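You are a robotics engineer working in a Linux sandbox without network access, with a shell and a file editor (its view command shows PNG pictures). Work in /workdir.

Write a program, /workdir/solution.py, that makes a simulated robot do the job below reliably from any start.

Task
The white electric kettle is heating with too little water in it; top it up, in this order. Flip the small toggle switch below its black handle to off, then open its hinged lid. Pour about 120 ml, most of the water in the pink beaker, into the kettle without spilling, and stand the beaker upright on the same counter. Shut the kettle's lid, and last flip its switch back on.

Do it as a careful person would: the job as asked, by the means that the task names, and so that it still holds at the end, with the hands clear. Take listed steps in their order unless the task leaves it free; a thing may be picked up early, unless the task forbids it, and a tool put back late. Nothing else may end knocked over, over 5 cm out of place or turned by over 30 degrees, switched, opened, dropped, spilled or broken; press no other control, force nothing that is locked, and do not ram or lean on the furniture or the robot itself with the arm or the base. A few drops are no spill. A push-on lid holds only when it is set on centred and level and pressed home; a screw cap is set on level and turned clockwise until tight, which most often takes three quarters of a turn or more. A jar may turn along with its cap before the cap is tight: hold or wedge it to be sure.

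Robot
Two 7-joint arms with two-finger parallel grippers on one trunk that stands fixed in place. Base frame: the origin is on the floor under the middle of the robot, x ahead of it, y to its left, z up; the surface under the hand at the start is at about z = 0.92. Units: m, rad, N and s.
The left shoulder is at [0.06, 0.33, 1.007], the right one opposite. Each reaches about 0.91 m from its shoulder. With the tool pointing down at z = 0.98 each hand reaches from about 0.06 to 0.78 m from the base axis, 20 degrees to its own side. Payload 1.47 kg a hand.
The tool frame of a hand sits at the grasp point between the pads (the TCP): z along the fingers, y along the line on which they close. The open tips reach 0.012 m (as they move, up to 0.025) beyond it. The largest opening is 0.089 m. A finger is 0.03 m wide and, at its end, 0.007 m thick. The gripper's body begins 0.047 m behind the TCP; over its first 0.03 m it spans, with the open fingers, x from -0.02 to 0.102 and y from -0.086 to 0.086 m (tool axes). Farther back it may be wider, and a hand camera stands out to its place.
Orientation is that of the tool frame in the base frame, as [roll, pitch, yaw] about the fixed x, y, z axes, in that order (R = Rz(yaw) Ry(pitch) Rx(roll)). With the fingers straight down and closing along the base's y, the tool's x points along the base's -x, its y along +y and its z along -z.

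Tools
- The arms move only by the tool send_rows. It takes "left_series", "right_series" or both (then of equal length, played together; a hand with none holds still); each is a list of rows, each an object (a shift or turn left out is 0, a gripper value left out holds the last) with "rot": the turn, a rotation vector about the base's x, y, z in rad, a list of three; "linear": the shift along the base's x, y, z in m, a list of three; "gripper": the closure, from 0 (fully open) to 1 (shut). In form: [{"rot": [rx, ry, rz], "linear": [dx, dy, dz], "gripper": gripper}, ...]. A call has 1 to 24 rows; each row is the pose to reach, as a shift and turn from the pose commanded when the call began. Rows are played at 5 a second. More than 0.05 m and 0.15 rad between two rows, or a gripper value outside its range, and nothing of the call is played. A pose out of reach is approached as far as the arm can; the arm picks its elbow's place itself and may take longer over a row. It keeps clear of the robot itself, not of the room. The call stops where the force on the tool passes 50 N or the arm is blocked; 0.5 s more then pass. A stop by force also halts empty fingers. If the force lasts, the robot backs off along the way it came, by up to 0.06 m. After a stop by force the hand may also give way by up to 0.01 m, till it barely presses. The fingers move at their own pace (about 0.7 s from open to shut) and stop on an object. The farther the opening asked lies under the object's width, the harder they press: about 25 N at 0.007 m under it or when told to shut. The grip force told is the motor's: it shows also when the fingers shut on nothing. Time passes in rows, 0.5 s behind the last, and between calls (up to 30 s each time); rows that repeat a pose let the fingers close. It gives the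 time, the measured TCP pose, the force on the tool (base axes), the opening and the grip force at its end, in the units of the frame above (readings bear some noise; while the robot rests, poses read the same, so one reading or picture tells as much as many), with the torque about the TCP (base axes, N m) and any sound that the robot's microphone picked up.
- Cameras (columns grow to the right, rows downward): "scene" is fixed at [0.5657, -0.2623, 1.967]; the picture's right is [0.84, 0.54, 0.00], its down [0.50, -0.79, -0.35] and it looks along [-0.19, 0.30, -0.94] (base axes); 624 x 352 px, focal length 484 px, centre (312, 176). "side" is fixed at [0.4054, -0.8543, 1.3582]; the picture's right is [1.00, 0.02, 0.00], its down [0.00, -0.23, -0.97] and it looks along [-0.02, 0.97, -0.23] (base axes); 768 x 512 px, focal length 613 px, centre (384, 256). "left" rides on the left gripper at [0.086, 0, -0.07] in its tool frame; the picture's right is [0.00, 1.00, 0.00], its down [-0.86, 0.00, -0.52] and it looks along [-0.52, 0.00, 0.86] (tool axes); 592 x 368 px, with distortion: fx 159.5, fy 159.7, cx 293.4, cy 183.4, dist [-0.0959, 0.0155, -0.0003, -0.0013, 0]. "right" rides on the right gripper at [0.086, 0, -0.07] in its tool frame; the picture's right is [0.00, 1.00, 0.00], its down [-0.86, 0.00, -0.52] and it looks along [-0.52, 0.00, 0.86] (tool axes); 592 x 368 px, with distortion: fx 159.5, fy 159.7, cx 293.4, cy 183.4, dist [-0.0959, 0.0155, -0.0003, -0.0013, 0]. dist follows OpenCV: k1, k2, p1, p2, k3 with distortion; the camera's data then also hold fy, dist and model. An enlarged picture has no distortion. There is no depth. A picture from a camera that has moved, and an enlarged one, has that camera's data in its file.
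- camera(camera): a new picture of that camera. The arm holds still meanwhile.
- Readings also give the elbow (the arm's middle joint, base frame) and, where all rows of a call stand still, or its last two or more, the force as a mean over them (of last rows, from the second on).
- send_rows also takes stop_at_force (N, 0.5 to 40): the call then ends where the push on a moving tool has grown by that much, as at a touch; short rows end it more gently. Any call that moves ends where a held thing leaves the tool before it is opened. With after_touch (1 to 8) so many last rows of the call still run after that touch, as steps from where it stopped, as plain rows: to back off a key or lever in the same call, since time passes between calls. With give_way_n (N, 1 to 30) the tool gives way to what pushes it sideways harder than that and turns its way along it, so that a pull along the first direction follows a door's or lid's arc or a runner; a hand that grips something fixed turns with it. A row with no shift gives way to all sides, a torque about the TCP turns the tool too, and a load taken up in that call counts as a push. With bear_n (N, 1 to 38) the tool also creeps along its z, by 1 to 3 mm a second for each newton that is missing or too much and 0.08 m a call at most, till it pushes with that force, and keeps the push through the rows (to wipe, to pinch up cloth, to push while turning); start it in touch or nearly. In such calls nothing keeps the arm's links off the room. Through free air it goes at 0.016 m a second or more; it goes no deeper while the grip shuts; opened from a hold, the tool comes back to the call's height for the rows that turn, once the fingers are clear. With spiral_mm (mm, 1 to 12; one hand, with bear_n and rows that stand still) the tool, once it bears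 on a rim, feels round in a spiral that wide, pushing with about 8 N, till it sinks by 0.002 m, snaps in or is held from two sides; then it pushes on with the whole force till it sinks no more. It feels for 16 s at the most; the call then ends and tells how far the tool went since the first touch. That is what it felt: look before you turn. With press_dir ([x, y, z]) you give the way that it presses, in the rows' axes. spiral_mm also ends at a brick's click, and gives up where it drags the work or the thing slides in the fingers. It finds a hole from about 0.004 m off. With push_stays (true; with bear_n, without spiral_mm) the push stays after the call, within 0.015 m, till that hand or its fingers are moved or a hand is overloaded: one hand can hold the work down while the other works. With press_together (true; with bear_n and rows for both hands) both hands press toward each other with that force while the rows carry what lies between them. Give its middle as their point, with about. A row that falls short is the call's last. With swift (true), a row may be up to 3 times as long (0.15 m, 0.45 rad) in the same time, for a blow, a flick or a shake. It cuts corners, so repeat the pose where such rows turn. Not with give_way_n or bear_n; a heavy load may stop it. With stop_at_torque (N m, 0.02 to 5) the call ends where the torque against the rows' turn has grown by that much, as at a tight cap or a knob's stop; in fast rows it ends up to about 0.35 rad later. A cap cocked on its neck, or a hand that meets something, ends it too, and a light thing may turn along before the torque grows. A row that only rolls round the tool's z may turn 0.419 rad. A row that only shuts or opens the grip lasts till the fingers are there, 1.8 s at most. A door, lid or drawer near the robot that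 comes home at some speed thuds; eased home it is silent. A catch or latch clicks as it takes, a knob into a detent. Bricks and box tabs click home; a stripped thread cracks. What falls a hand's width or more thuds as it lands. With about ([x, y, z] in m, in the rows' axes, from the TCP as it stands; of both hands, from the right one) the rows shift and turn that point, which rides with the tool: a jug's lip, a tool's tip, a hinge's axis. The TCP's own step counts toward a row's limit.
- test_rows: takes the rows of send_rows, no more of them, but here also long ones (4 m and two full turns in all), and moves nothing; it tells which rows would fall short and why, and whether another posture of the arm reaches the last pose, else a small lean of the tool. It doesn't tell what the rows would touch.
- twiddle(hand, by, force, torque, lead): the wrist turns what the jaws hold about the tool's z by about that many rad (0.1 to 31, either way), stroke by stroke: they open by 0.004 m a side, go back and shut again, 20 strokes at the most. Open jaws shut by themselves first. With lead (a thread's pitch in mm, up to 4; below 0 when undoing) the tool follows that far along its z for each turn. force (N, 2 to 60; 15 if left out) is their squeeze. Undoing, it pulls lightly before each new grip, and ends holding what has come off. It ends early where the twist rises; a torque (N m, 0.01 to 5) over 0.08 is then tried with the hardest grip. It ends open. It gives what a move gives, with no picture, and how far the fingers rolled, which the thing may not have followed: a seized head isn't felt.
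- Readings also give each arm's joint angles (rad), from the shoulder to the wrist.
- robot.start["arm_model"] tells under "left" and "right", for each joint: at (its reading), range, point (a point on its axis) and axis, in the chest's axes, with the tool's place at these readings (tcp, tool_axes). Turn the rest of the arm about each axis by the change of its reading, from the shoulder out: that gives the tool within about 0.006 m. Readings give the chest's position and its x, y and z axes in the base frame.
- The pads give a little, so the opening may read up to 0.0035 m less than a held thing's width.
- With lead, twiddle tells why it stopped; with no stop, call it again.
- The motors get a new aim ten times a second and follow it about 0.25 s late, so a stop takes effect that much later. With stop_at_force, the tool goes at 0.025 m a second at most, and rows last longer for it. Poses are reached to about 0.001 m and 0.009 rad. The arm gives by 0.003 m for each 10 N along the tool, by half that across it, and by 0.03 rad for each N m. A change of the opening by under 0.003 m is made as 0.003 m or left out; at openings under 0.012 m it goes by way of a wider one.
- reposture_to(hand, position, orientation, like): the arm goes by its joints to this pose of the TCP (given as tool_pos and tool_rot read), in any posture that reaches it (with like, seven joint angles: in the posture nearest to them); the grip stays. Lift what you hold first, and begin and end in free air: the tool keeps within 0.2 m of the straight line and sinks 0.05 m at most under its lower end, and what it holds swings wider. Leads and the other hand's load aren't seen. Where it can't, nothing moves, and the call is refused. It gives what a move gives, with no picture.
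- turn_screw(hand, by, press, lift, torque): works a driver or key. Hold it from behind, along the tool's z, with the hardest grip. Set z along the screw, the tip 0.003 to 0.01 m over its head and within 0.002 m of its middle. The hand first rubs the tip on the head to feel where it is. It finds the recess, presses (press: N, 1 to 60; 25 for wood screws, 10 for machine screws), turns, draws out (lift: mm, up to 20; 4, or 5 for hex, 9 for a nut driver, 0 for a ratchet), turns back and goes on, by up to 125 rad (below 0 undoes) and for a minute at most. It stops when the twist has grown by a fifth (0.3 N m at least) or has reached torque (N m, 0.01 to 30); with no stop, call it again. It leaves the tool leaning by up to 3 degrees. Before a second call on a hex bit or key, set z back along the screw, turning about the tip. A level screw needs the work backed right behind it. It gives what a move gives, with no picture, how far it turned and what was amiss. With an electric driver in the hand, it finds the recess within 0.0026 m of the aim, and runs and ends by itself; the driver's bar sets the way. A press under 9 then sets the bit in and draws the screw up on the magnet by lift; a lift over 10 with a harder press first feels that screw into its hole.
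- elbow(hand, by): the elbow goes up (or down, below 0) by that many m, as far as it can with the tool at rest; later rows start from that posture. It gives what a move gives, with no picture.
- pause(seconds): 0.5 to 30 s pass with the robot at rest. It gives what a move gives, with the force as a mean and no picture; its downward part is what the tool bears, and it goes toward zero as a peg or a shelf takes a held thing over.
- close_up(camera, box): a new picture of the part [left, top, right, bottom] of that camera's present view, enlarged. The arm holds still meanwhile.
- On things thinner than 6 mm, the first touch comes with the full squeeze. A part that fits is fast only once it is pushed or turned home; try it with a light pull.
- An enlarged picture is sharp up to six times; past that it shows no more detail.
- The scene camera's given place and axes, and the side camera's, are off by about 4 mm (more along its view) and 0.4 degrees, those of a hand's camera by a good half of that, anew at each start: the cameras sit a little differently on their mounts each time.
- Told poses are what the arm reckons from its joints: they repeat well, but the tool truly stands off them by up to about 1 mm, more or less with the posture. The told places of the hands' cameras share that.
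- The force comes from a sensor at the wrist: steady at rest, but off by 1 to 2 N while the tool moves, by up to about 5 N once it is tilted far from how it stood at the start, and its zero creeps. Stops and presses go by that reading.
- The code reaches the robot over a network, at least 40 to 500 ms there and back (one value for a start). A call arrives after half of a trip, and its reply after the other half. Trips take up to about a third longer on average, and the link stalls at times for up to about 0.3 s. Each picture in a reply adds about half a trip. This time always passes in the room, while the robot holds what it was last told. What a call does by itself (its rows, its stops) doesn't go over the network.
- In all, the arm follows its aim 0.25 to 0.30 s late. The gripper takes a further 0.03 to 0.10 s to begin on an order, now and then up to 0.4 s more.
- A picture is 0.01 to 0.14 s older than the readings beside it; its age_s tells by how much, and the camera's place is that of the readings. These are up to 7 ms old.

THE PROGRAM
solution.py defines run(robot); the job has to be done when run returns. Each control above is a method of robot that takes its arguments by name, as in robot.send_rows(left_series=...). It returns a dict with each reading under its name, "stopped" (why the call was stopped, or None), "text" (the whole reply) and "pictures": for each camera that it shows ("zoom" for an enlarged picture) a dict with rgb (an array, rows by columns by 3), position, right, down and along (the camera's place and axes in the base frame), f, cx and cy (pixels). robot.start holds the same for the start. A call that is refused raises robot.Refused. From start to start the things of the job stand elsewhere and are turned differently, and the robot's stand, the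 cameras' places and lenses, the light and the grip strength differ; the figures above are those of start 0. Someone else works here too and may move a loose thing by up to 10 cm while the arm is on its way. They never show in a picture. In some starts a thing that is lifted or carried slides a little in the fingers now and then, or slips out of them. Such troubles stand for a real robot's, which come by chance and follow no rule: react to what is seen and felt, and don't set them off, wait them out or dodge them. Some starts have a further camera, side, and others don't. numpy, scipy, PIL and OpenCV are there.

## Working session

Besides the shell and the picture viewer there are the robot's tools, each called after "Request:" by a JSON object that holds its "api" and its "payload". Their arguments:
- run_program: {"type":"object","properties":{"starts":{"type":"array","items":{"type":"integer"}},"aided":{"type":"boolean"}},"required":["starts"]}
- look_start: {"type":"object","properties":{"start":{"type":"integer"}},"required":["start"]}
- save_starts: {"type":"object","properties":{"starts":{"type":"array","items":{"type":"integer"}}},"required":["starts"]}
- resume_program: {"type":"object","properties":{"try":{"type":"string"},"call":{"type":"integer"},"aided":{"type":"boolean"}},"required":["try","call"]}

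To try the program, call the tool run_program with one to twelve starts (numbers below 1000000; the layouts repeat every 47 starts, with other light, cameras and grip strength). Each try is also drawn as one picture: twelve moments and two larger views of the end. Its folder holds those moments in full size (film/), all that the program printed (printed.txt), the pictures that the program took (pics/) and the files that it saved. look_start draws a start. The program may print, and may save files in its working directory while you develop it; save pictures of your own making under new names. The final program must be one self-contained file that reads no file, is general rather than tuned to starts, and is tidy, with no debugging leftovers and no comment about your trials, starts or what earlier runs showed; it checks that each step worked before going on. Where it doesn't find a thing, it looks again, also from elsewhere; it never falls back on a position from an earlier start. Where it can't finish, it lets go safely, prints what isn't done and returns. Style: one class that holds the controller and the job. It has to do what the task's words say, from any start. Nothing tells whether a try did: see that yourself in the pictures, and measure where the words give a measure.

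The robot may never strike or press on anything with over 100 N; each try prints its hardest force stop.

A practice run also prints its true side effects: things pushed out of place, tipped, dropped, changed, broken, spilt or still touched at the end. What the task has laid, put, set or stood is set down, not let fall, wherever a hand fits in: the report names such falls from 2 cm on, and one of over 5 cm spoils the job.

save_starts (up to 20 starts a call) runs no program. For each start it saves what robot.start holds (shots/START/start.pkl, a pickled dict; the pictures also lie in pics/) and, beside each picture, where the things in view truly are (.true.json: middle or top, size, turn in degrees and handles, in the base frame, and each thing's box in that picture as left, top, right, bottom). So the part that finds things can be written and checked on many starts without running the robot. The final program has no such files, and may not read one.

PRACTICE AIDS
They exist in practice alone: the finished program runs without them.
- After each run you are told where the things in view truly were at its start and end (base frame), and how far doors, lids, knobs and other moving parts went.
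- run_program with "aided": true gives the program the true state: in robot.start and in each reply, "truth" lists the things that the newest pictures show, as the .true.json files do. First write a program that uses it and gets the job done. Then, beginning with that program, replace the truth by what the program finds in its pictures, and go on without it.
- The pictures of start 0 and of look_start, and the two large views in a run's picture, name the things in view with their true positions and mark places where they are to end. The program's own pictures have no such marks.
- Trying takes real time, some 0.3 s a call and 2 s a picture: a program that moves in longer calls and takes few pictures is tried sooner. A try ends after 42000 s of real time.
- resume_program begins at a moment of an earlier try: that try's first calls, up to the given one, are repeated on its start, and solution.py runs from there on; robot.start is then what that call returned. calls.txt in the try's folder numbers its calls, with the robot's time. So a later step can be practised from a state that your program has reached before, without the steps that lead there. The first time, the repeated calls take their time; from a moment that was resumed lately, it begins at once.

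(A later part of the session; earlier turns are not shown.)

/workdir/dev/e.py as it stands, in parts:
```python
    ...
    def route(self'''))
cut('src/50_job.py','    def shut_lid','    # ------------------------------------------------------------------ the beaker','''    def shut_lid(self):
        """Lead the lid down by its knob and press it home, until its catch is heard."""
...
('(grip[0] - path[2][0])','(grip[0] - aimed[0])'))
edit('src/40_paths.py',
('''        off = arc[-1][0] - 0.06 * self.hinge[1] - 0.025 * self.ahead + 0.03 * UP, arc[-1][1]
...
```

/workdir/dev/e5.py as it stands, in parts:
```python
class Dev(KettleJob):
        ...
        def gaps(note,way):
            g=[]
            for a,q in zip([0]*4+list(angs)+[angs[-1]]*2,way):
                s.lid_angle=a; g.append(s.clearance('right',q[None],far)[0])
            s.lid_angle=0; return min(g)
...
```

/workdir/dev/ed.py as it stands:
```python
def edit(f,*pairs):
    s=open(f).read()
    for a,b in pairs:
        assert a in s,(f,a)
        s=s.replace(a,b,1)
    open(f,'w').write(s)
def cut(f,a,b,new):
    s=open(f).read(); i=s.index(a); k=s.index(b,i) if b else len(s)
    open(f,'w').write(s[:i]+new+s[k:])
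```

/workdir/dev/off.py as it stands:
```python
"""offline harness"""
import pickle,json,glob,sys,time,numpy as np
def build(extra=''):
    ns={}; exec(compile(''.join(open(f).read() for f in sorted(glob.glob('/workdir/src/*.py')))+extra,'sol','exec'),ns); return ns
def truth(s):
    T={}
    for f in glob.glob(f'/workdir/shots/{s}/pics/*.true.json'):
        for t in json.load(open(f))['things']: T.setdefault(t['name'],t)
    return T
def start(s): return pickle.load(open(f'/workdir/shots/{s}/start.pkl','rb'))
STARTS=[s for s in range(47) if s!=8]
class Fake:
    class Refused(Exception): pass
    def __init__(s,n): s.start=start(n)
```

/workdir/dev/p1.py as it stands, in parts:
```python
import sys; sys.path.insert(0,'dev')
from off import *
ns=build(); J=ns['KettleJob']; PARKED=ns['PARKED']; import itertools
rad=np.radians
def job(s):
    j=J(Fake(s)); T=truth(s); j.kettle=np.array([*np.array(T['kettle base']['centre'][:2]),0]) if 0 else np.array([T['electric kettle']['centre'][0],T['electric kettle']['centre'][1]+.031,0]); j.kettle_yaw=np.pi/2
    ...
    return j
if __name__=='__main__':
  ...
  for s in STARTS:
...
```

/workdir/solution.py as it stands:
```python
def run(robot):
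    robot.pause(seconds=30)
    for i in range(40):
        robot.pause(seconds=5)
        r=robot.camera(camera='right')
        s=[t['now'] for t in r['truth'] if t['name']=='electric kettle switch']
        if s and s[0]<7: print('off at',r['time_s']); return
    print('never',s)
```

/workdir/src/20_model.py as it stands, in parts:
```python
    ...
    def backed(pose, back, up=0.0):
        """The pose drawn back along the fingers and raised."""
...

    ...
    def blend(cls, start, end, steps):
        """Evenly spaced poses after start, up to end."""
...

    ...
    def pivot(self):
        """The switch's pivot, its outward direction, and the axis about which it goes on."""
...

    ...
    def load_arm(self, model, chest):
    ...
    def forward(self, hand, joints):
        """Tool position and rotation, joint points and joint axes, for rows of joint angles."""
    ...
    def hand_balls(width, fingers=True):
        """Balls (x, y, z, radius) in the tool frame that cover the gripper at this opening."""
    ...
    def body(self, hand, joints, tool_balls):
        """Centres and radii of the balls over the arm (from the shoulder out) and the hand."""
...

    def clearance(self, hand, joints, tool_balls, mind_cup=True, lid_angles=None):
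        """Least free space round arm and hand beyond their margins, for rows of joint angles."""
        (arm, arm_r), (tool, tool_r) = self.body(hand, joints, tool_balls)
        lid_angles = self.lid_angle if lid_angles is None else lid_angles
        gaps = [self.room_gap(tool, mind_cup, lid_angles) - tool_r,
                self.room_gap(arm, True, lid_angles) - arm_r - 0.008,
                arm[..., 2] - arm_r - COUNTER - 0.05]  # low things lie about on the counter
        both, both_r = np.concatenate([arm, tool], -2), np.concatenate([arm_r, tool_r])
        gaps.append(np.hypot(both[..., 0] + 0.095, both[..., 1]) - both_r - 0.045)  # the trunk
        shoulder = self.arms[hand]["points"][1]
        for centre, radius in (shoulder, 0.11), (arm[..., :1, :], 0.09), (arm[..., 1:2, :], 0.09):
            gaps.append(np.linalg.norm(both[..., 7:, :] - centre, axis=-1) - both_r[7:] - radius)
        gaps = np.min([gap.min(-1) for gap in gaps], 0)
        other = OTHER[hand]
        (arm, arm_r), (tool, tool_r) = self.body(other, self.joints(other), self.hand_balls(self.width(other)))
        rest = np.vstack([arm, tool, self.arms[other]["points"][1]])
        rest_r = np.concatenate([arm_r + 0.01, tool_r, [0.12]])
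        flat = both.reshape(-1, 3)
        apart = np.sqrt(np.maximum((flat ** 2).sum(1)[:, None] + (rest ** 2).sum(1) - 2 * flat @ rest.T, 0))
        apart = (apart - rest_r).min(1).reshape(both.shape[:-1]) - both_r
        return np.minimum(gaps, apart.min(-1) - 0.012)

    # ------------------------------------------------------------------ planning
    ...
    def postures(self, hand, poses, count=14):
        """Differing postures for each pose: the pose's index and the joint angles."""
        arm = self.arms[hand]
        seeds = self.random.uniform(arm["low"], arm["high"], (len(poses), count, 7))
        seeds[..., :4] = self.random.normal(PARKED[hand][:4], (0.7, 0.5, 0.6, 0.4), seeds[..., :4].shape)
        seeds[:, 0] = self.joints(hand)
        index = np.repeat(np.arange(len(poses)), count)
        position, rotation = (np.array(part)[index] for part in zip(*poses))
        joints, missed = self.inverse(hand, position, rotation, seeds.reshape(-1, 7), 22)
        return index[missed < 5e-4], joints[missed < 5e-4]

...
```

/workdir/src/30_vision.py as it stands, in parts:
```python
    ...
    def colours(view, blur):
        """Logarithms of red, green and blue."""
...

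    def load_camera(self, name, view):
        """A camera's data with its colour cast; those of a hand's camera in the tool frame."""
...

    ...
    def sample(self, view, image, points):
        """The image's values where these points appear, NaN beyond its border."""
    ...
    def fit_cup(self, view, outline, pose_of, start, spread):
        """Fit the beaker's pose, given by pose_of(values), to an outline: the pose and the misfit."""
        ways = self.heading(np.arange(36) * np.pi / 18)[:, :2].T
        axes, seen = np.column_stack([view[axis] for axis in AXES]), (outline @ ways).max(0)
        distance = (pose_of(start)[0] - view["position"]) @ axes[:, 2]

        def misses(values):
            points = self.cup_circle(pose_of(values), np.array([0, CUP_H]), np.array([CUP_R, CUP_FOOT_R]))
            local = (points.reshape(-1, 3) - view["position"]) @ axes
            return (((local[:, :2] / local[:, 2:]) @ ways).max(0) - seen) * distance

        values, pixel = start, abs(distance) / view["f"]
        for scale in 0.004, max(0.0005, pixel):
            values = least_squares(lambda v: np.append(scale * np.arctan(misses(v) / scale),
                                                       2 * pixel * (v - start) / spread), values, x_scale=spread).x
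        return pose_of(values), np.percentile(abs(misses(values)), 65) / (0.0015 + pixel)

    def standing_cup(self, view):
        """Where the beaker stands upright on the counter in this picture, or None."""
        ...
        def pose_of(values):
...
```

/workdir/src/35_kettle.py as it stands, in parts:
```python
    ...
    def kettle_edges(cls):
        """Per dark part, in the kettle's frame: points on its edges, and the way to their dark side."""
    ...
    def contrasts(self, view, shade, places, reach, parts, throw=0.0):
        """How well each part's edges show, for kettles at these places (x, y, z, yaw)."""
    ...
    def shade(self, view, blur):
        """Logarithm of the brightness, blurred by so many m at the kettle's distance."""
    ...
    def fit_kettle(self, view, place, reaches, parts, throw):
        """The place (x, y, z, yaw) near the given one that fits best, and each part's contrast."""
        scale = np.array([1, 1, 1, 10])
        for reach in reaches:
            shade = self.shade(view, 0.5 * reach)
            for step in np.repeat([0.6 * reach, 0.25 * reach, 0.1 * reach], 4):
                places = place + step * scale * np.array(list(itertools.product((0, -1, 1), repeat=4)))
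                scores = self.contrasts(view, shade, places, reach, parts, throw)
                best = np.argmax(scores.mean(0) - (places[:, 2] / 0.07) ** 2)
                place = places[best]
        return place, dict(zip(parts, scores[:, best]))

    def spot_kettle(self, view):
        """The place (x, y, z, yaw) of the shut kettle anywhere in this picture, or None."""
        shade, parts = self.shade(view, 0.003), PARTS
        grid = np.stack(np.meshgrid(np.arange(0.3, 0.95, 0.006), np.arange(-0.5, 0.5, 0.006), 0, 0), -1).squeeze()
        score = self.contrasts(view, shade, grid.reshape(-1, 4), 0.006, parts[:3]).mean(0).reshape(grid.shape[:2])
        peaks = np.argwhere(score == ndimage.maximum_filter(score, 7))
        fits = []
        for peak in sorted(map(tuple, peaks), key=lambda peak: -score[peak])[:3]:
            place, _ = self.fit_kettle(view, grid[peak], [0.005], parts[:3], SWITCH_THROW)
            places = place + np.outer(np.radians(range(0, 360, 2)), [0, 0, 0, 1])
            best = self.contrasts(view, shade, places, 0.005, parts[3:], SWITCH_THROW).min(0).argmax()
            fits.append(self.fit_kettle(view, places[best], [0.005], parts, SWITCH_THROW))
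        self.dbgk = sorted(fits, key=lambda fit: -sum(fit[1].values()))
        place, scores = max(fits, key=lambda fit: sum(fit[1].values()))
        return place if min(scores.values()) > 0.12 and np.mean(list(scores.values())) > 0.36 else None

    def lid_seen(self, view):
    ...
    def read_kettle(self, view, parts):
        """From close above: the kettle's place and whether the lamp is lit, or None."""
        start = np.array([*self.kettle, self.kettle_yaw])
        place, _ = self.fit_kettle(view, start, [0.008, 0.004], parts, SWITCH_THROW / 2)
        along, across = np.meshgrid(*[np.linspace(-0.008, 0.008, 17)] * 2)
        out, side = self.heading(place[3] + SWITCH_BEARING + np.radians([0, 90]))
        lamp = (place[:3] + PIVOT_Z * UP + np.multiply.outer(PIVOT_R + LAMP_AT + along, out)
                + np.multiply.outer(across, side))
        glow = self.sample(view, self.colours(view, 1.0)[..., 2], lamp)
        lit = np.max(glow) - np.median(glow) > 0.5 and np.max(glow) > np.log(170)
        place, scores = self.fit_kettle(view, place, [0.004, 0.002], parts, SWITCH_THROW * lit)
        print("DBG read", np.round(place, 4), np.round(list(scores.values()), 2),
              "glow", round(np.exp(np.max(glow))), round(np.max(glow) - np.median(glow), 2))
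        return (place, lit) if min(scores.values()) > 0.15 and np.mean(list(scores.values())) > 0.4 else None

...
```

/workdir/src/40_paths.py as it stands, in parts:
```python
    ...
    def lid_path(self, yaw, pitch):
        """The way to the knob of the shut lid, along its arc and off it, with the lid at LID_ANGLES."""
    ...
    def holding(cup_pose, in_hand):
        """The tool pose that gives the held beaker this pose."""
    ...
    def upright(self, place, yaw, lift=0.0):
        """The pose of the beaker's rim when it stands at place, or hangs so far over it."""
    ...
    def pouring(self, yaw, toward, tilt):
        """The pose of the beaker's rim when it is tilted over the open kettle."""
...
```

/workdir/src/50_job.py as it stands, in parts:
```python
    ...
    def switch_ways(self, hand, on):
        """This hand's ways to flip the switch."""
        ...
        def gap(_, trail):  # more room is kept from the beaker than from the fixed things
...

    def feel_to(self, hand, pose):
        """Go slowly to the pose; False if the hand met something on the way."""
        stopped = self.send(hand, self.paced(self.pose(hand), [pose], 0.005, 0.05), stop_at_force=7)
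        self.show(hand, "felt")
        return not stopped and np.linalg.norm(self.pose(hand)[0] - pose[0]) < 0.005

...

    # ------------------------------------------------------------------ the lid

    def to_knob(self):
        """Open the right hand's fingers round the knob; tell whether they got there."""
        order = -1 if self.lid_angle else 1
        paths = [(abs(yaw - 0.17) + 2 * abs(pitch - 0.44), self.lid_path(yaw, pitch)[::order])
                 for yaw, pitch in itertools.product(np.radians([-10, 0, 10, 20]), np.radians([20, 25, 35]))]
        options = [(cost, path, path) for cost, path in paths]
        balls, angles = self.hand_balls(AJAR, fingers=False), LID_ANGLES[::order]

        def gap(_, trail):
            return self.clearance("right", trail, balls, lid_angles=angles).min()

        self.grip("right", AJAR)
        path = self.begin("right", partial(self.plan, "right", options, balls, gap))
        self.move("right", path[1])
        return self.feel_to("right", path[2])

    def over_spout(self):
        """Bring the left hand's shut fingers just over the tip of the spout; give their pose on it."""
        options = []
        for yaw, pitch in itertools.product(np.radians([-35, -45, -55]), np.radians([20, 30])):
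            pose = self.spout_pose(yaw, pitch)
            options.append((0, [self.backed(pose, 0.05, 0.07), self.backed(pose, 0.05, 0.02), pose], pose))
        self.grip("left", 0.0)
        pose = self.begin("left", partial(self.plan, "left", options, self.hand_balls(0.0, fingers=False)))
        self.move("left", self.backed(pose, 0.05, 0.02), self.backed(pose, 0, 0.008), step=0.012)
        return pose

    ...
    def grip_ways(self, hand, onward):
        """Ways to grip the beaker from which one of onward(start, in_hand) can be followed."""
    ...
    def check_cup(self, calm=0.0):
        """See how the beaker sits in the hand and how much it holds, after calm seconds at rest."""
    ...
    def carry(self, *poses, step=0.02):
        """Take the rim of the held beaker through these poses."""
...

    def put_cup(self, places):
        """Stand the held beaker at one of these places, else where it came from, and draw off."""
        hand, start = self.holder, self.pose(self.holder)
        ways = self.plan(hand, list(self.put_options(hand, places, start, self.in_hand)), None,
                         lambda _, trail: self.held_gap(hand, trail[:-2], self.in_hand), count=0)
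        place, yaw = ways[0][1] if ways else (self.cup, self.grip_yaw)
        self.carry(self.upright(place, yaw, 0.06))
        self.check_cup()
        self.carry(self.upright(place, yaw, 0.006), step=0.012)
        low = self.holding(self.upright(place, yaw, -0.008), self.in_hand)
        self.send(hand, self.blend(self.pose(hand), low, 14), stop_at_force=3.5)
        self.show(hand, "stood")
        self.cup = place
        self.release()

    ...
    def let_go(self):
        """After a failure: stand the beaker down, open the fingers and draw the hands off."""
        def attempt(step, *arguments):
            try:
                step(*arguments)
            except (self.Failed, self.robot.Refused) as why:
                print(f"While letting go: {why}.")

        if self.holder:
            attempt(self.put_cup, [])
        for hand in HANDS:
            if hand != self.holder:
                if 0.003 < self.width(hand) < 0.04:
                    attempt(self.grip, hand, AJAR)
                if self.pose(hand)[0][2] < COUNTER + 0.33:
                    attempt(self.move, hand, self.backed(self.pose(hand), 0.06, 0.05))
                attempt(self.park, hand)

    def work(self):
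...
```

Request:
{"api": "run_program", "payload": {"starts": [30,1,20015], "aided": true}}

```text
start 30: the program crashed; ended at 94 s after 21 calls; force stops 0; side effects: none; picture: runs/023_start30/film.png
truly, at the start (base frame, m): electric kettle switch middle [0.564, -0.037, 0.949], turned to 14.0 degrees (shut 0.0, open 14.0); electric kettle lid middle [0.661, 0.015, 1.135], turned to -0.0 degrees (shut 0.0, open 82.0); pink plastic beaker middle [0.46, -0.118, 0.968], turned -87.0 degrees; electric kettle middle [0.66, -0.013, 1.034], turned -90.0 degrees; street counter top [0.4, 0.15, 0.92], turned 90.0 degrees; bread roll middle [0.396, 0.118, 0.944]; bread roll middle [0.401, 0.045, 0.944]; enamel plate middle [0.4, 0.08, 0.929], turned 90.0 degrees
truly, at the end (base frame, m): electric kettle switch middle [0.563, -0.037, 0.958], turned to 0.0 degrees (shut 0.0, open 14.0); electric kettle lid middle [0.661, 0.015, 1.135], turned to -0.0 degrees (shut 0.0, open 82.0); pink plastic beaker middle [0.46, -0.118, 0.968], turned -87.0 degrees; electric kettle middle [0.66, -0.013, 1.034], turned -90.0 degrees; street counter top [0.4, 0.15, 0.92], turned 90.0 degrees; bread roll middle [0.396, 0.118, 0.944]; bread roll middle [0.401, 0.045, 0.944]; enamel plate middle [0.4, 0.08, 0.929], turned 90.0 degrees
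truly, parts that move: electric kettle switch turns from 0 (shut) to 14 (open) degrees: 14 at the start, 0 to 14 on the way, 0 at the end; electric kettle lid turns from 0 (shut) to 82 (open) degrees: -0 at the start, -0 to -0 on the way, -0 at the end
Traceback (most recent call last):
  File "solution.py", line 7, in run
    if s and s[0]<7: print('off at',r['time_s']); return
                                    ~^^^^^^^^^^
KeyError: 'time_s'

start 1: the program crashed; ended at 94 s after 23 calls; force stops 0; side effects: none; picture: runs/023_start1/film.png
truly, at the start (base frame, m): electric kettle switch middle [0.614, 0.013, 0.949], turned to 14.0 degrees (shut 0.0, open 14.0); electric kettle lid middle [0.711, 0.065, 1.135], turned to -0.0 degrees (shut 0.0, open 82.0); pink plastic beaker middle [0.543, -0.08, 0.968], turned 14.0 degrees; electric kettle middle [0.71, 0.037, 1.034], turned -90.0 degrees; street counter top [0.45, 0.2, 0.92], turned 90.0 degrees; bread roll middle [0.446, 0.168, 0.944]; bread roll middle [0.451, 0.095, 0.944]; enamel plate middle [0.45, 0.13, 0.929], turned 90.0 degrees
truly, at the end (base frame, m): electric kettle switch middle [0.613, 0.013, 0.958], turned to 0.0 degrees (shut 0.0, open 14.0); electric kettle lid middle [0.711, 0.065, 1.135], turned to -0.0 degrees (shut 0.0, open 82.0); pink plastic beaker middle [0.543, -0.08, 0.968], turned 14.0 degrees; electric kettle middle [0.71, 0.037, 1.034], turned -90.0 degrees; street counter top [0.45, 0.2, 0.92], turned 90.0 degrees; bread roll middle [0.446, 0.168, 0.944]; bread roll middle [0.451, 0.095, 0.944]; enamel plate middle [0.45, 0.13, 0.929], turned 90.0 degrees
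truly, parts that move: electric kettle switch turns from 0 (shut) to 14 (open) degrees: 14 at the start, 0 to 14 on the way, 0 at the end; electric kettle lid turns from 0 (shut) to 82 (open) degrees: -0 at the start, -0 to -0 on the way, -0 at the end
Traceback (most recent call last):
  File "solution.py", line 7, in run
    if s and s[0]<7: print('off at',r['time_s']); return
                                    ~^^^^^^^^^^
KeyError: 'time_s'

start 20015: the program crashed; ended at 93 s after 23 calls; force stops 0; side effects: none; picture: runs/023_start20015/film.png
truly, at the start (base frame, m): electric kettle switch middle [0.564, -0.037, 0.949], turned to 14.0 degrees (shut 0.0, open 14.0); electric kettle lid middle [0.661, 0.015, 1.135], turned to -0.0 degrees (shut 0.0, open 82.0); pink plastic beaker middle [0.378, -0.077, 0.968], turned 85.0 degrees; electric kettle middle [0.66, -0.013, 1.034], turned -90.0 degrees; street counter top [0.4, 0.15, 0.92], turned 90.0 degrees; bread roll middle [0.396, 0.118, 0.944]; bread roll middle [0.401, 0.045, 0.944]; enamel plate middle [0.4, 0.08, 0.929], turned 90.0 degrees
truly, at the end (base frame, m): electric kettle switch middle [0.563, -0.037, 0.958], turned to 0.0 degrees (shut 0.0, open 14.0); electric kettle lid middle [0.661, 0.015, 1.135], turned to -0.0 degrees (shut 0.0, open 82.0); pink plastic beaker middle [0.378, -0.077, 0.968], turned 85.0 degrees; electric kettle middle [0.66, -0.013, 1.034], turned -90.0 degrees; street counter top [0.4, 0.15, 0.92], turned 90.0 degrees; bread roll middle [0.396, 0.118, 0.944]; bread roll middle [0.401, 0.045, 0.944]; enamel plate middle [0.4, 0.08, 0.929], turned 90.0 degrees
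truly, parts that move: electric kettle switch turns from 0 (shut) to 14 (open) degrees: 14 at the start, 0 to 14 on the way, 0 at the end; electric kettle lid turns from 0 (shut) to 82 (open) degrees: -0 at the start, -0 to -0 on the way, -0 at the end
Traceback (most recent call last):
  File "solution.py", line 7, in run
    if s and s[0]<7: print('off at',r['time_s']); return
                                    ~^^^^^^^^^^
KeyError: 'time_s'
```

```bash
cd /workdir; cp -r src src_dbg; cat > src/00_head.py <<'E'
"""Top up the electric kettle: switch off, lid open, pour 120 ml, lid shut, switch on."""
import itertools
from functools import partial

import cv2
import numpy as np
from scipy import ndimage
from scipy.optimize import brentq, least_squares
from scipy.spatial.transform import Rotation

UP = np.array([0.0, 0.0, 1.0])
COUNTER = 0.92

# The pour: ml wanted, the shortfall that calls for another go, the steepest tilt, the tilt per row,
# the rows at full tilt, and how high the water stands over the lip when it stops running.
WANTED_ML, SHORT_ML = 120.0, 12.0
MOST_TILT, POUR_STEP, POUR_HOLD, BRIM = np.radians(88), np.radians(3), 8, 0.004

# The hands: largest opening, opening for small things, how far the last joint lies behind the TCP,
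# the lower corner of the pads in the tool frame, and the posture of an arm that is out of the way.
SPAN, AJAR, WRIST = 0.089, 0.045, 0.247
PAD_CORNER = np.array([-0.015, 0, 0.0235])
PARKED = np.array([-0.15, -0.6, 0.0, 1.15, 0.0, 1.5, 0.0])
HANDS, OTHER = ("left", "right"), {"left": "right", "right": "left"}
AXES = ("right", "down", "along")

# The kettle, from its axis. "Ahead" is toward the spout; heights are in the base frame.
FOOT_R, BASE_R, BASE_Z = 0.078, 0.092, COUNTER + 0.023
RIM_R, RIM_Z, SPOUT_AHEAD = 0.060, COUNTER + 0.212, 0.079
LID_R, LID_Z, LID_AHEAD, HINGE_AHEAD = 0.0585, COUNTER + 0.215, 0.043, -0.0615
KNOB_Z, KNOB_AHEAD = COUNTER + 0.237, 0.013
LID_OPEN = np.radians(82)
LID_ANGLES = np.pad(np.linspace(0, LID_OPEN, 11), 2, "edge")
PARTS = ["lid", "foot", "base", "handle", "paddle"]

# Its switch: a paddle on a pivot, down when on. Lengths run outward from the pivot.
SWITCH_BEARING, SWITCH_THROW = np.radians(120), np.radians(14)
PIVOT_R, PIVOT_Z = 0.073, COUNTER + 0.038
PADDLE_IN, PADDLE_OUT, PADDLE_HALF, LAMP_AT = 0.025, 0.055, 0.013, 0.036

# The beaker: height, outer radii at rim and foot, thickness of wall and bottom.
CUP_H, CUP_R, CUP_FOOT_R, CUP_WALL, CUP_FLOOR = 0.095, 0.036, 0.0265, 0.0015, 0.003

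# The openings between which the fingers have hold of each thing.
PADDLE_GRIP, KNOB_GRIP, CUP_GRIP = (0.021, 0.040), (0.019, 0.029), (0.059, 0.076)


class KettleJob:
    """The controller and the job.

    A pose is (position, rotation matrix), a path a list of poses, and a trail the joint angles
    along a path. Lengths are in m and angles in rad.
    """

    class Failed(Exception):
        """A step could not be done."""

    class Dropped(Failed):
        """The beaker has left the fingers."""

E
cat > src/10_robot.py <<'E'
    def __init__(self, robot):
        self.robot = robot
        self.now, self.clicks = dict(robot.start), 0
        self.random = np.random.default_rng(0)
        chest = np.array(robot.start["chest position"])
        self.arms = {hand: self.load_arm(robot.start["arm_model"][hand], chest) for hand in HANDS}
        self.cameras = {name: self.load_camera(name, view)
                        for name, view in robot.start["pictures"].items()}
        self.edges = self.kettle_edges()
        self.kettle, self.kettle_yaw, self.lid_angle, self.lit = None, None, 0.0, None
        self.felt_off = np.zeros(3)  # from where the kettle is seen to where it is felt
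        self.cup, self.contents, self.poured = None, 0.0, 0.0
        self.holder, self.in_hand, self.grip_yaw = None, None, None

    # ------------------------------------------------------------------ readings and moves

    def call(self, control, **arguments):
        reply = getattr(self.robot, control)(**arguments)
        self.now.update(reply)
        self.clicks += "click" in reply["text"].partition("heard:")[2]
        return reply

    def pose(self, hand):
        rotation = Rotation.from_euler("xyz", self.now[f"{hand}_tool_rot"])
        return np.array(self.now[f"{hand}_tool_pos"]), rotation.as_matrix()

    def joints(self, hand):
        return np.array(self.now[f"{hand}_joint angles"])

    def width(self, hand):
        return float(np.clip(self.now[f"{hand}_width"], 0, SPAN))

    def force(self, hand):
        return np.array(self.now[f"{hand}_wrist_force"])

    def holds(self, hand, widths):
        return widths[0] < self.width(hand) < widths[1]

    def send(self, hand, poses, start=None, width=None, **how):
        """Play these poses as rows from the commanded pose start; tell why they were stopped."""
        start = start or self.pose(hand)
        grip = {} if width is None else {"gripper": float(np.clip(1 - width / SPAN, 0, 1))}
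        for first in range(0, len(poses), 24):
            part = poses[first:first + 24]
            rows = [{"linear": (position - start[0]).tolist(),
                     "rot": Rotation.from_matrix(rotation @ start[1].T).as_rotvec().tolist(), **grip}
                    for position, rotation in part]
            stopped = self.call("send_rows", **{f"{hand}_series": rows}, **how)["stopped"]
            if stopped:
                return stopped
            start = part[-1]
        return None

    def paced(self, start, corners, step, spin):
        """Rows through these poses, none longer than step or turning more than spin."""
        rows = []
        for corner in corners:
            angle = Rotation.from_matrix(corner[1] @ start[1].T).magnitude()
            steps = max(np.linalg.norm(corner[0] - start[0]) / step, angle / spin, 1)
            rows += self.blend(start, corner, int(np.ceil(steps - 1e-6)))
            start = corner
        return rows

    def move(self, hand, *corners, step=0.025, spin=0.09, width=None):
        """Go through free air by straight lines, and make sure that the hand got there."""
        for _ in range(5):
            stopped = self.send(hand, self.paced(self.pose(hand), corners, step, spin), width=width)
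            (position, rotation), corners = self.pose(hand), corners[-1:]
            missed = (np.linalg.norm(position - corners[0][0])
                      + 0.1 * Rotation.from_matrix(rotation @ corners[0][1].T).magnitude())
            if stopped or not 0.003 < missed < 0.04:
                break
        if stopped or missed > 0.008:
            raise self.Failed(f"the {hand} hand did not get where it was sent")

    def feel_to(self, hand, pose):
        """Go slowly to the pose; False if the hand met something on the way."""
        stopped = self.send(hand, self.paced(self.pose(hand), [pose], 0.005, 0.05), stop_at_force=7)
        return not stopped and np.linalg.norm(self.pose(hand)[0] - pose[0]) < 0.005

    def grip(self, hand, width):
        if abs(self.width(hand) - width) > 0.002:
            self.send(hand, [self.pose(hand)] * 4, width=width)

    def pinch(self, hand, widths):
        """Close the fingers and centre the hand on what is between; tell whether they hold it."""
        aimed = self.pose(hand)
        self.grip(hand, widths[0] - 0.006)
        yielded = self.pose(hand)[0], aimed[1]
        if np.linalg.norm(yielded[0] - aimed[0]) > 0.001:
            self.send(hand, [yielded] * 2, aimed)
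        return self.holds(hand, widths)

    def press(self, hand, force, rows=8, **how):
        """Push straight down with this force."""
        self.send(hand, [self.pose(hand)] * rows, bear_n=force, press_dir=[0, 0, -1], **how)

    def lift_off(self, hand):
        """Rise straight up from what the hand has pressed on."""
        self.move(hand, self.backed(self.pose(hand), 0, 0.015), step=0.006)

    def draw_off(self, hand, width):
        """Open the fingers, then go back along them and up."""
        self.grip(hand, width)
        pose = self.pose(hand)
        self.move(hand, self.backed(pose, 0.06, 0.03), self.backed(pose, 0.06, 0.08), step=0.016)

    def route(self, hand, goal):
        """Postures that lead to goal with room to spare when the joints turn evenly; none if barred."""
        arm, start, balls = self.arms[hand], self.joints(hand), self.hand_balls(self.width(hand))
        at_ends = self.clearance(hand, np.array([start, goal]), balls).min()
        need = min(0.025, 0.7 * at_ends, at_ends)
        raised = 0.5 * (start + goal)
        raised[1:4] = PARKED[1:4]
        for way in [[], [raised], [PARKED]] + [[self.random.normal(raised, 0.4)] for _ in range(40)]:
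            stops = [start, *[np.clip(via, arm["low"], arm["high"]) for via in way], goal]
            line = np.vstack([np.linspace(a, b, 30) for a, b in zip(stops, stops[1:])])
            if self.clearance(hand, line, balls).min() >= need - 0.001:
                return [joints for a, b in zip(stops, stops[1:]) for joints in self.legs(hand, a, b)]
        return []

    def legs(self, hand, start, goal):
        """Postures up to goal, so close together that the tool keeps near a line between them."""
        curve = self.forward(hand, np.linspace(start, goal, 9))[0]
        bow = np.linalg.norm(curve - np.linspace(curve[0], curve[-1], 9), axis=1).max()
        sag = curve[[0, -1], 2].min() - curve[:, 2].min()
        if abs(goal - start).max() < 2.6 and bow < 0.12 and sag < 0.03:
            return [goal]
        middle = 0.5 * (start + goal)
        return self.legs(hand, start, middle) + self.legs(hand, middle, goal)

    def reposture(self, hand, goal):
        """Take the empty hand to this posture; tell whether it got there."""
        if np.abs(goal - self.joints(hand)).max() < 0.03:
            return True
        for joints in self.route(hand, goal):
            position, rotation = self.forward(hand, joints)[:2]
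            angles = Rotation.from_matrix(rotation).as_euler("xyz")
            try:
                reply = self.call("reposture_to", hand=hand, position=position.tolist(),
                                  orientation=angles.tolist(), like=joints.tolist())
            except self.robot.Refused:
                return False
            if reply["stopped"] or np.abs(joints - self.joints(hand)).max() > 0.4:
                return False
        return np.abs(goal - self.joints(hand)).max() < 0.4

    def park(self, hand):
        if not any(self.reposture(hand, PARKED) for _ in range(5)):
            raise self.Failed(f"the {hand} arm can't get out of the way")

    def begin(self, hand, planner):
        """Bring the arm to the start of the best way that planner() gives; give that way's note.

        The arm may end in another posture than was asked for; then the ways are planned anew.
        """
        tried = []
        for _ in range(6):
            start = self.joints(hand)
            for _, note, trail in planner()[:8]:
                if all(np.abs(trail[0] - joints).max() > 0.1 for joints in tried):
                    if self.reposture(hand, trail[0]):
                        return note
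                    tried.append(trail[0])
                    if np.abs(self.joints(hand) - start).max() > 0.1:
                        break
        raise self.Failed(f"there is no clear way for the {hand} arm")

E
cat > dev/t.py <<'E'
import sys,re; sys.path.insert(0,'dev')
from ed import *
for f in ('20_model','30_vision','35_kettle','40_paths','50_job'):
    f=f'src/{f}.py'; s=open(f).read()
    s=s.replace('''        print("DBG read", np.round(place, 4), np.round(list(scores.values()), 2),
              "glow", round(np.exp(np.max(glow))), round(np.max(glow) - np.median(glow), 2))
''','')
    s=''.join(l for l in s.splitlines(True) if not re.match(r'\s*(print\("DBG|self\.show\(|self\.dbg\w* = )',l))
    s=s.replace('PARKED[hand]','PARKED')
    open(f,'w').write(s)
cut('src/50_job.py','    def feel_to(','    # ------------------------------------------------------------------ the lid','')
edit('src/50_job.py',
 ('''        self.carry(self.upright(place, yaw, 0.06))
        self.check_cup()
        self.carry(self.upright(place, yaw, 0.006), step=0.012)
        low = self.holding(self.upright(place, yaw, -0.008), self.in_hand)
        self.send(hand, self.blend(self.pose(hand), low, 14), stop_at_force=3.5)
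''','''        self.carry(self.upright(place, yaw, 0.06))
        if look:
            self.check_cup()
        self.carry(self.upright(place, yaw, 0.02), step=0.012)
        low = self.holding(self.upright(place, yaw, -0.01), self.in_hand)
        self.send(hand, self.blend(self.pose(hand), low, 24), stop_at_force=3.5)
'''),
 ('def put_cup(self, places):','def put_cup(self, places, look=True):'),
 ('attempt(self.put_cup, [])','attempt(self.put_cup, [], False)'))
open('src/50_job.py','a').write('''def run(robot):
    KettleJob(robot).work()
''')
E
python3 dev/t.py; cat src/*.py > solution.py; python3 -m py_compile solution.py; grep -n "dbg\|DBG\|show" solution.py; awk 'length>108{print FILENAME":"FNR": "$0}' src/*.py; tail -8 solution.py; python3 -m pyflakes solution.py 2>&1 | head
```

```text
710:        """How well each part's edges show, for kettles at these places (x, y, z, yaw)."""
967:        """Pinch the paddle and turn it about its pivot, until the lamp shows that it is flipped."""
src/20_model.py:191:         (arm, arm_r), (tool, tool_r) = self.body(other, self.joints(other), self.hand_balls(self.width(other)))
src/30_vision.py:94:         return pose[0] + (np.multiply.outer(radius, ring) - np.multiply.outer(depth, UP)[..., None, :]) @ pose[1].T
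src/30_vision.py:110:                                                        2 * pixel * (v - start) / spread), values, x_scale=spread).x
src/30_vision.py:117:             ray = np.column_stack([view[axis] for axis in AXES]) @ [*0.5 * (outline.min(0) + outline.max(0)), 1]
src/35_kettle.py:39:             for height in np.linspace(BASE_Z + 0.02, RIM_Z, 3) if part in ("foot", "base", "paddle") else []:
src/35_kettle.py:40:                 ray = points + (eye - points) * ((height - points[:, 2]) / (eye[..., 2] - points[:, 2]))[..., None]
src/35_kettle.py:41:                 seen &= np.hypot(ray[..., 0], ray[..., 1]) > np.interp(height, [BASE_Z, RIM_Z], [FOOT_R, RIM_R])
src/35_kettle.py:42:             light, black = (self.sample(view, shade, places[:, None, :3] + (points + step * dark) @ turns.transpose(0, 2, 1))
src/35_kettle.py:44:             scores.append((np.nan_to_num(np.tanh(1.3 * (light - black))) * seen).sum(1) / np.maximum(seen.sum(1), 15))
src/35_kettle.py:49:         return self.colours(view, max(0.6, blur * view["f"] / (view["position"][2] - COUNTER - 0.1))).mean(-1)
src/35_kettle.py:66:         grid = np.stack(np.meshgrid(np.arange(0.3, 0.95, 0.006), np.arange(-0.5, 0.5, 0.006), 0, 0), -1).squeeze()
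src/35_kettle.py:67:         score = self.contrasts(view, shade, grid.reshape(-1, 4), 0.006, parts[:3]).mean(0).reshape(grid.shape[:2])
src/35_kettle.py:102:         return (place, lit) if min(scores.values()) > 0.15 and np.mean(list(scores.values())) > 0.4 else None
src/40_paths.py:106:         for (rank, place), askew in itertools.product(enumerate(places), np.radians([-40, -25, -10, 10, 30, 50])):
src/40_paths.py:110:             yield 0.3 * rank, path + [self.backed(path[-1], 0.07, 0.01), self.backed(path[-1], 0.07, 0.09)], (place, yaw)
src/50_job.py:52:                  for yaw, pitch in itertools.product(np.radians([-10, 0, 10, 20]), np.radians([20, 25, 35]))]
src/50_job.py:198:             self.move(self.holder, *[self.holding(pose, self.in_hand) for pose in poses], step=step, spin=0.07)
src/50_job.py:253:         stopped = self.send(self.holder, [self.holding(self.pouring(yaw, toward, tilt), self.in_hand) for tilt in tilts])
            except (self.Failed, self.robot.Refused) as why:
                self.let_go()
                print(f"Stopped because {why}. Not done: {'; '.join(name for name, _ in steps[done:])}.")
                return
        print(f"Done: {self.poured:.0f} ml poured.")

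def run(robot):
    KettleJob(robot).work()
python3.13: No module named pyflakes
```

```bash
cd /workdir; cat > dev/t.py <<'E'
import sys,re; sys.path.insert(0,'dev')
from ed import *
edit('src/20_model.py',
('''        other = OTHER[hand]
        (arm, arm_r), (tool, tool_r) = self.body(other, self.joints(other), self.hand_balls(self.width(other)))
        rest = np.vstack([arm, tool, self.arms[other]["points"][1]])
        rest_r = np.concatenate([arm_r + 0.01, tool_r, [0.12]])
        flat = both.reshape(-1, 3)
        apart = np.sqrt(np.maximum((flat ** 2).sum(1)[:, None] + (rest ** 2).sum(1) - 2 * flat @ rest.T, 0))
        apart = (apart - rest_r).min(1).reshape(both.shape[:-1]) - both_r
        return np.minimum(gaps, apart.min(-1) - 0.012)
''','''        return np.minimum(gaps, (self.arm_gap(OTHER[hand], both) - both_r).min(-1) - 0.012)
'''),
('''    def clearance(''','''    def arm_gap(self, hand, centres):
        """Distance from these points to an arm as it stands."""
        balls = self.hand_balls(self.width(hand))
        (arm, arm_r), (tool, tool_r) = self.body(hand, self.joints(hand), balls)
        apart = cdist(centres.reshape(-1, 3), np.vstack([arm, tool, self.arms[hand]["points"][1]]))
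        return (apart - np.concatenate([arm_r + 0.01, tool_r, [0.12]])).min(1).reshape(centres.shape[:-1])

    def clearance('''),
('''        gaps = np.min([gap.min(-1) for gap in gaps], 0)
        return np.minimum(gaps, (self.arm_gap(OTHER[hand], both) - both_r).min(-1) - 0.012)
''','''        gaps.append(self.arm_gap(OTHER[hand], both) - both_r - 0.012)
        return np.min([gap.min(-1) for gap in gaps], 0)
'''))
edit('src/00_head.py',('from scipy.spatial.transform','from scipy.spatial.distance import cdist\nfrom scipy.spatial.transform'))
edit('src/30_vision.py',
('''        return pose[0] + (np.multiply.outer(radius, ring) - np.multiply.outer(depth, UP)[..., None, :]) @ pose[1].T
''','''        points = np.multiply.outer(radius, ring) - np.multiply.outer(depth, UP)[..., None, :]
        return pose[0] + points @ pose[1].T
'''),
('''        values, pixel = start, abs(distance) / view["f"]
        for scale in 0.004, max(0.0005, pixel):
            values = least_squares(lambda v: np.append(scale * np.arctan(misses(v) / scale),
                                                       2 * pixel * (v - start) / spread), values, x_scale=spread).x
        return pose_of(values), np.percentile(abs(misses(values)), 65) / (0.0015 + pixel)
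''','''        def costs(values, scale):
            return np.append(scale * np.arctan(misses(values) / scale), 2 * pixel * (values - start) / spread)

        best, pixel = start, abs(distance) / view["f"]
        for scale in 0.004, max(0.0005, pixel):
            best = least_squares(costs, best, x_scale=spread, args=(scale,)).x
        return pose_of(best), np.percentile(abs(misses(best)), 65) / (0.0015 + pixel)
'''),
('''            ray = np.column_stack([view[axis] for axis in AXES]) @ [*0.5 * (outline.min(0) + outline.max(0)), 1]
''','''            middle = 0.5 * (outline.min(0) + outline.max(0))
            ray = np.column_stack([view[axis] for axis in AXES]) @ [*middle, 1]
'''))
edit('src/35_kettle.py',
('''            for height in np.linspace(BASE_Z + 0.02, RIM_Z, 3) if part in ("foot", "base", "paddle") else []:
                ray = points + (eye - points) * ((height - points[:, 2]) / (eye[..., 2] - points[:, 2]))[..., None]
                seen &= np.hypot(ray[..., 0], ray[..., 1]) > np.interp(height, [BASE_Z, RIM_Z], [FOOT_R, RIM_R])
            light, black = (self.sample(view, shade, places[:, None, :3] + (points + step * dark) @ turns.transpose(0, 2, 1))
                            for step in (-reach, reach))
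            scores.append((np.nan_to_num(np.tanh(1.3 * (light - black))) * seen).sum(1) / np.maximum(seen.sum(1), 15))
''','''            if part in ("foot", "base", "paddle"):  # these can lie behind the kettle's body
                for height in np.linspace(BASE_Z + 0.02, RIM_Z, 3):
                    share = (height - points[:, 2]) / (eye[..., 2] - points[:, 2])
                    ray = points + (eye - points) * share[..., None]
                    wall = np.interp(height, [BASE_Z, RIM_Z], [FOOT_R, RIM_R])
                    seen &= np.hypot(ray[..., 0], ray[..., 1]) > wall
            sides = [(points + step * dark) @ turns.transpose(0, 2, 1) for step in (-reach, reach)]
            light, black = (self.sample(view, shade, places[:, None, :3] + side) for side in sides)
            contrast = np.nan_to_num(np.tanh(1.3 * (light - black)))
            scores.append((contrast * seen).sum(1) / np.maximum(seen.sum(1), 15))
'''),
('''        return self.colours(view, max(0.6, blur * view["f"] / (view["position"][2] - COUNTER - 0.1))).mean(-1)
''','''        distance = view["position"][2] - COUNTER - 0.1
        return self.colours(view, max(0.6, blur * view["f"] / distance)).mean(-1)
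'''),
('''        shade, parts = self.shade(view, 0.003), PARTS
        grid = np.stack(np.meshgrid(np.arange(0.3, 0.95, 0.006), np.arange(-0.5, 0.5, 0.006), 0, 0), -1).squeeze()
        score = self.contrasts(view, shade, grid.reshape(-1, 4), 0.006, parts[:3]).mean(0).reshape(grid.shape[:2])
''','''        shade, rings, limbs = self.shade(view, 0.003), PARTS[:3], PARTS[3:]
        steps = np.meshgrid(np.arange(0.3, 0.95, 0.006), np.arange(-0.5, 0.5, 0.006), 0, 0)
        grid = np.stack(steps, -1).squeeze()
        score = self.contrasts(view, shade, grid.reshape(-1, 4), 0.006, rings).mean(0).reshape(grid.shape[:2])
'''),
('[0.005], parts[:3], SWITCH','[0.005], rings, SWITCH'),('0.005, parts[3:], SWITCH','0.005, limbs, SWITCH'),
('places[best], [0.005], parts, SWITCH','places[best], [0.005], PARTS, SWITCH'),
('''        place, scores = max(fits, key=lambda fit: sum(fit[1].values()))
        return place if min(scores.values()) > 0.12 and np.mean(list(scores.values())) > 0.36 else None
''','''        place, scores = max(fits, key=lambda fit: fit[1].sum())
        return place if scores.min() > 0.12 and scores.mean() > 0.36 else None
'''),
('return place, dict(zip(parts, scores[:, best]))','return place, scores[:, best]'),
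('if min(scores.values()) > 0.15 and np.mean(list(scores.values())) > 0.4 else','if scores.min() > 0.15 and scores.mean() > 0.4 else'))
edit('src/40_paths.py',
('''        for (rank, place), askew in itertools.product(enumerate(places), np.radians([-40, -25, -10, 10, 30, 50])):
''','''        askews = np.radians([-40, -25, -10, 10, 30, 50])
        for (rank, place), askew in itertools.product(enumerate(places), askews):
'''),
('''            yield 0.3 * rank, path + [self.backed(path[-1], 0.07, 0.01), self.backed(path[-1], 0.07, 0.09)], (place, yaw)
''','''            path += [self.backed(path[-1], 0.07, 0.01), self.backed(path[-1], 0.07, 0.09)]
            yield 0.3 * rank, path, (place, yaw)
'''))
edit('src/50_job.py',
('''        paths = [(abs(yaw - 0.17) + 2 * abs(pitch - 0.44), self.lid_path(yaw, pitch)[::order])
                 for yaw, pitch in itertools.product(np.radians([-10, 0, 10, 20]), np.radians([20, 25, 35]))]
        options = [(cost, path, path) for cost, path in paths]
''','''        options = []
        for yaw, pitch in itertools.product(np.radians([-10, 0, 10, 20]), np.radians([20, 25, 35])):
            path = self.lid_path(yaw, pitch)[::order]
            options.append((abs(yaw - 0.17) + 2 * abs(pitch - 0.44), path, path))
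'''),
('''        try:
            self.move(self.holder, *[self.holding(pose, self.in_hand) for pose in poses], step=step, spin=0.07)
''','''        corners = [self.holding(pose, self.in_hand) for pose in poses]
        try:
            self.move(self.holder, *corners, step=step, spin=0.07)
'''),
('''        stopped = self.send(self.holder, [self.holding(self.pouring(yaw, toward, tilt), self.in_hand) for tilt in tilts])
        if stopped:
''','''        rows = [self.holding(self.pouring(yaw, toward, angle), self.in_hand) for angle in tilts]
        if self.send(self.holder, rows):
'''),
('\ndef run(robot)','\n\ndef run(robot)'))
E
python3 dev/t.py; cat > dev/d1.py <<'E'


class Dev(KettleJob):
    def __init__(s,robot):
        super().__init__(robot); s.T={}; s.note(robot.start); s.n=0; np.set_printoptions(suppress=True,linewidth=200,precision=4); s.f=open('log.txt','w',buffering=1); s.odd=[]
    def log(s,*a): print(s.n,'t',s.now['time_s'],*a,file=s.f)
    def note(s,o):
        for t in o.get('truth') or []: s.T[t['name']]=t
    def call(s,c,**k):
        try: o=super().call(c,**k)
        except s.robot.Refused as w: s.log('REFUSED',c,k.get('hand'),k.get('like'),w); raise
        s.n+=1; s.note(o)
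        if o.get('stopped'):
            s.log('STOP',c,o['stopped'])
            if 'as was asked' not in o['stopped']: print(s.n,'STOP',o['stopped'][:90])
        if 'heard:' in o['text']: s.log('heard',o['text'].partition('heard:')[2][:60].split('\n')[0])
        if c=='reposture_to' and np.abs(s.joints(k['hand'])-k['like']).max()>.4: s.log('OFF',k['hand'],np.round(k['like'],2),s.joints(k['hand']))
        return o
    def state(s):
        k=s.T.get('electric kettle'); c=s.T.get('pink plastic beaker')
        return f"K {k['centre'][:2]} {k['yaw']} {k['tilt']} lid {s.T['electric kettle lid']['now']} sw {s.T['electric kettle switch']['now']} cup {c['centre']} {c['tilt']}" if k and c else ''
def wrap(name):
    inner=getattr(KettleJob,name)
    def f(s,*a,**k):
        try: r=inner(s,*a,**k)
        except Exception as e: s.log(name,'RAISED',repr(e),s.state()); print(s.n,name,repr(e)); raise
        h=a[0] if a and isinstance(a[0],str) else s.holder or 'right'
        if name=='check_cup': s.log(name,s.in_hand[0],s.in_hand[1][:,2],round(s.contents,1))
        elif name in('inspect','find_kettle'): s.log(name,s.kettle,round(np.degrees(s.kettle_yaw),1),s.lid_angle,s.lit,s.state())
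        elif name in('standing_cup','read_kettle','lid_seen','cup_stays','take_cup'): s.log(name,r)
        else: s.log(name,h[0],r,s.now[h+'_tool_pos'],'F',s.now[h+'_wrist_force'],'w',s.now[h+'_width'],s.state())
        if name=='flip' and not k['on']: print('off',s.now['time_s'])
        if name in('take_cup','cup_stays','feel_to','pinch','swing_lid') and not r: print(s.n,name,r)
        if name=='check_cup' and abs(np.linalg.norm(s.in_hand[0])-.036)>.006: print(s.n,'slid',s.in_hand[0])
        return r
    setattr(Dev,name,f)
for n in 'feel_to pinch press swing_lid inspect find_kettle check_cup pour release standing_cup read_kettle lid_seen cup_stays take_cup flip shift_cup put_cup'.split(): wrap(n)
def run(robot): Dev(robot).work()
E
cat src/*.py dev/d1.py > solution.py; python3 -m py_compile solution.py; awk 'length>110{print FILENAME":"FNR": "$0}' src/*.py; cat > dev/t.py <<'E'
import sys; sys.path.insert(0,'dev')
from p1 import *
for s in (0,11,43):
    j=J(Fake(s)); v=dict(j.robot.start['pictures']['scene'],cast=j.cameras['scene']['cast'])
    print(j.spot_kettle(v), j.standing_cup(v))
j=job(11); print(len(j.switch_ways('left',0)),len(j.grip_ways('left',j.pour_options)))
E
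python3 dev/t.py
```

```text
[6.58750000e-01 6.87500000e-02 2.50000000e-04 1.58320291e+00] [ 0.36388762 -0.22517949  0.        ]
[ 6.60000000e-01  6.45000000e-02 -7.50000000e-04  1.57070291e+00] [ 0.33268406 -0.06858569  0.        ]
[ 7.2400000e-01 -8.2500000e-02 -2.5000000e-04  1.5731095e+00] NoneTraceback (most recent call last):
  File "/workdir/dev/t.py", line 6, in <module>
    j=job(11); print(len(j.switch_ways('left',0)),len(j.grip_ways('left',j.pour_options)))
  File "/workdir/dev/p1.py", line 8, in job
    for h in('left','right'): j.now[h+'_joint angles']=PARKED[h]
                                                       ~~~~~~^^^
IndexError: only integers, slices (`:`), ellipsis (`...`), numpy.newaxis (`None`) and integer or boolean arrays are valid indices
```

```bash
cd /workdir; sed -i 's/PARKED\[h\]/PARKED/g' dev/p1.py; python3 dev/t.py | tail -1; python3 -c "
L=[4,5,6,7,9,10,12,14,18,20,22,23]
print([47*(3+17*i)+l for i,l in enumerate(L)])"
```

```text
14 46
[145, 945, 1745, 2545, 3346, 4146, 4947, 5748, 6551, 7352, 8153, 8953]
```

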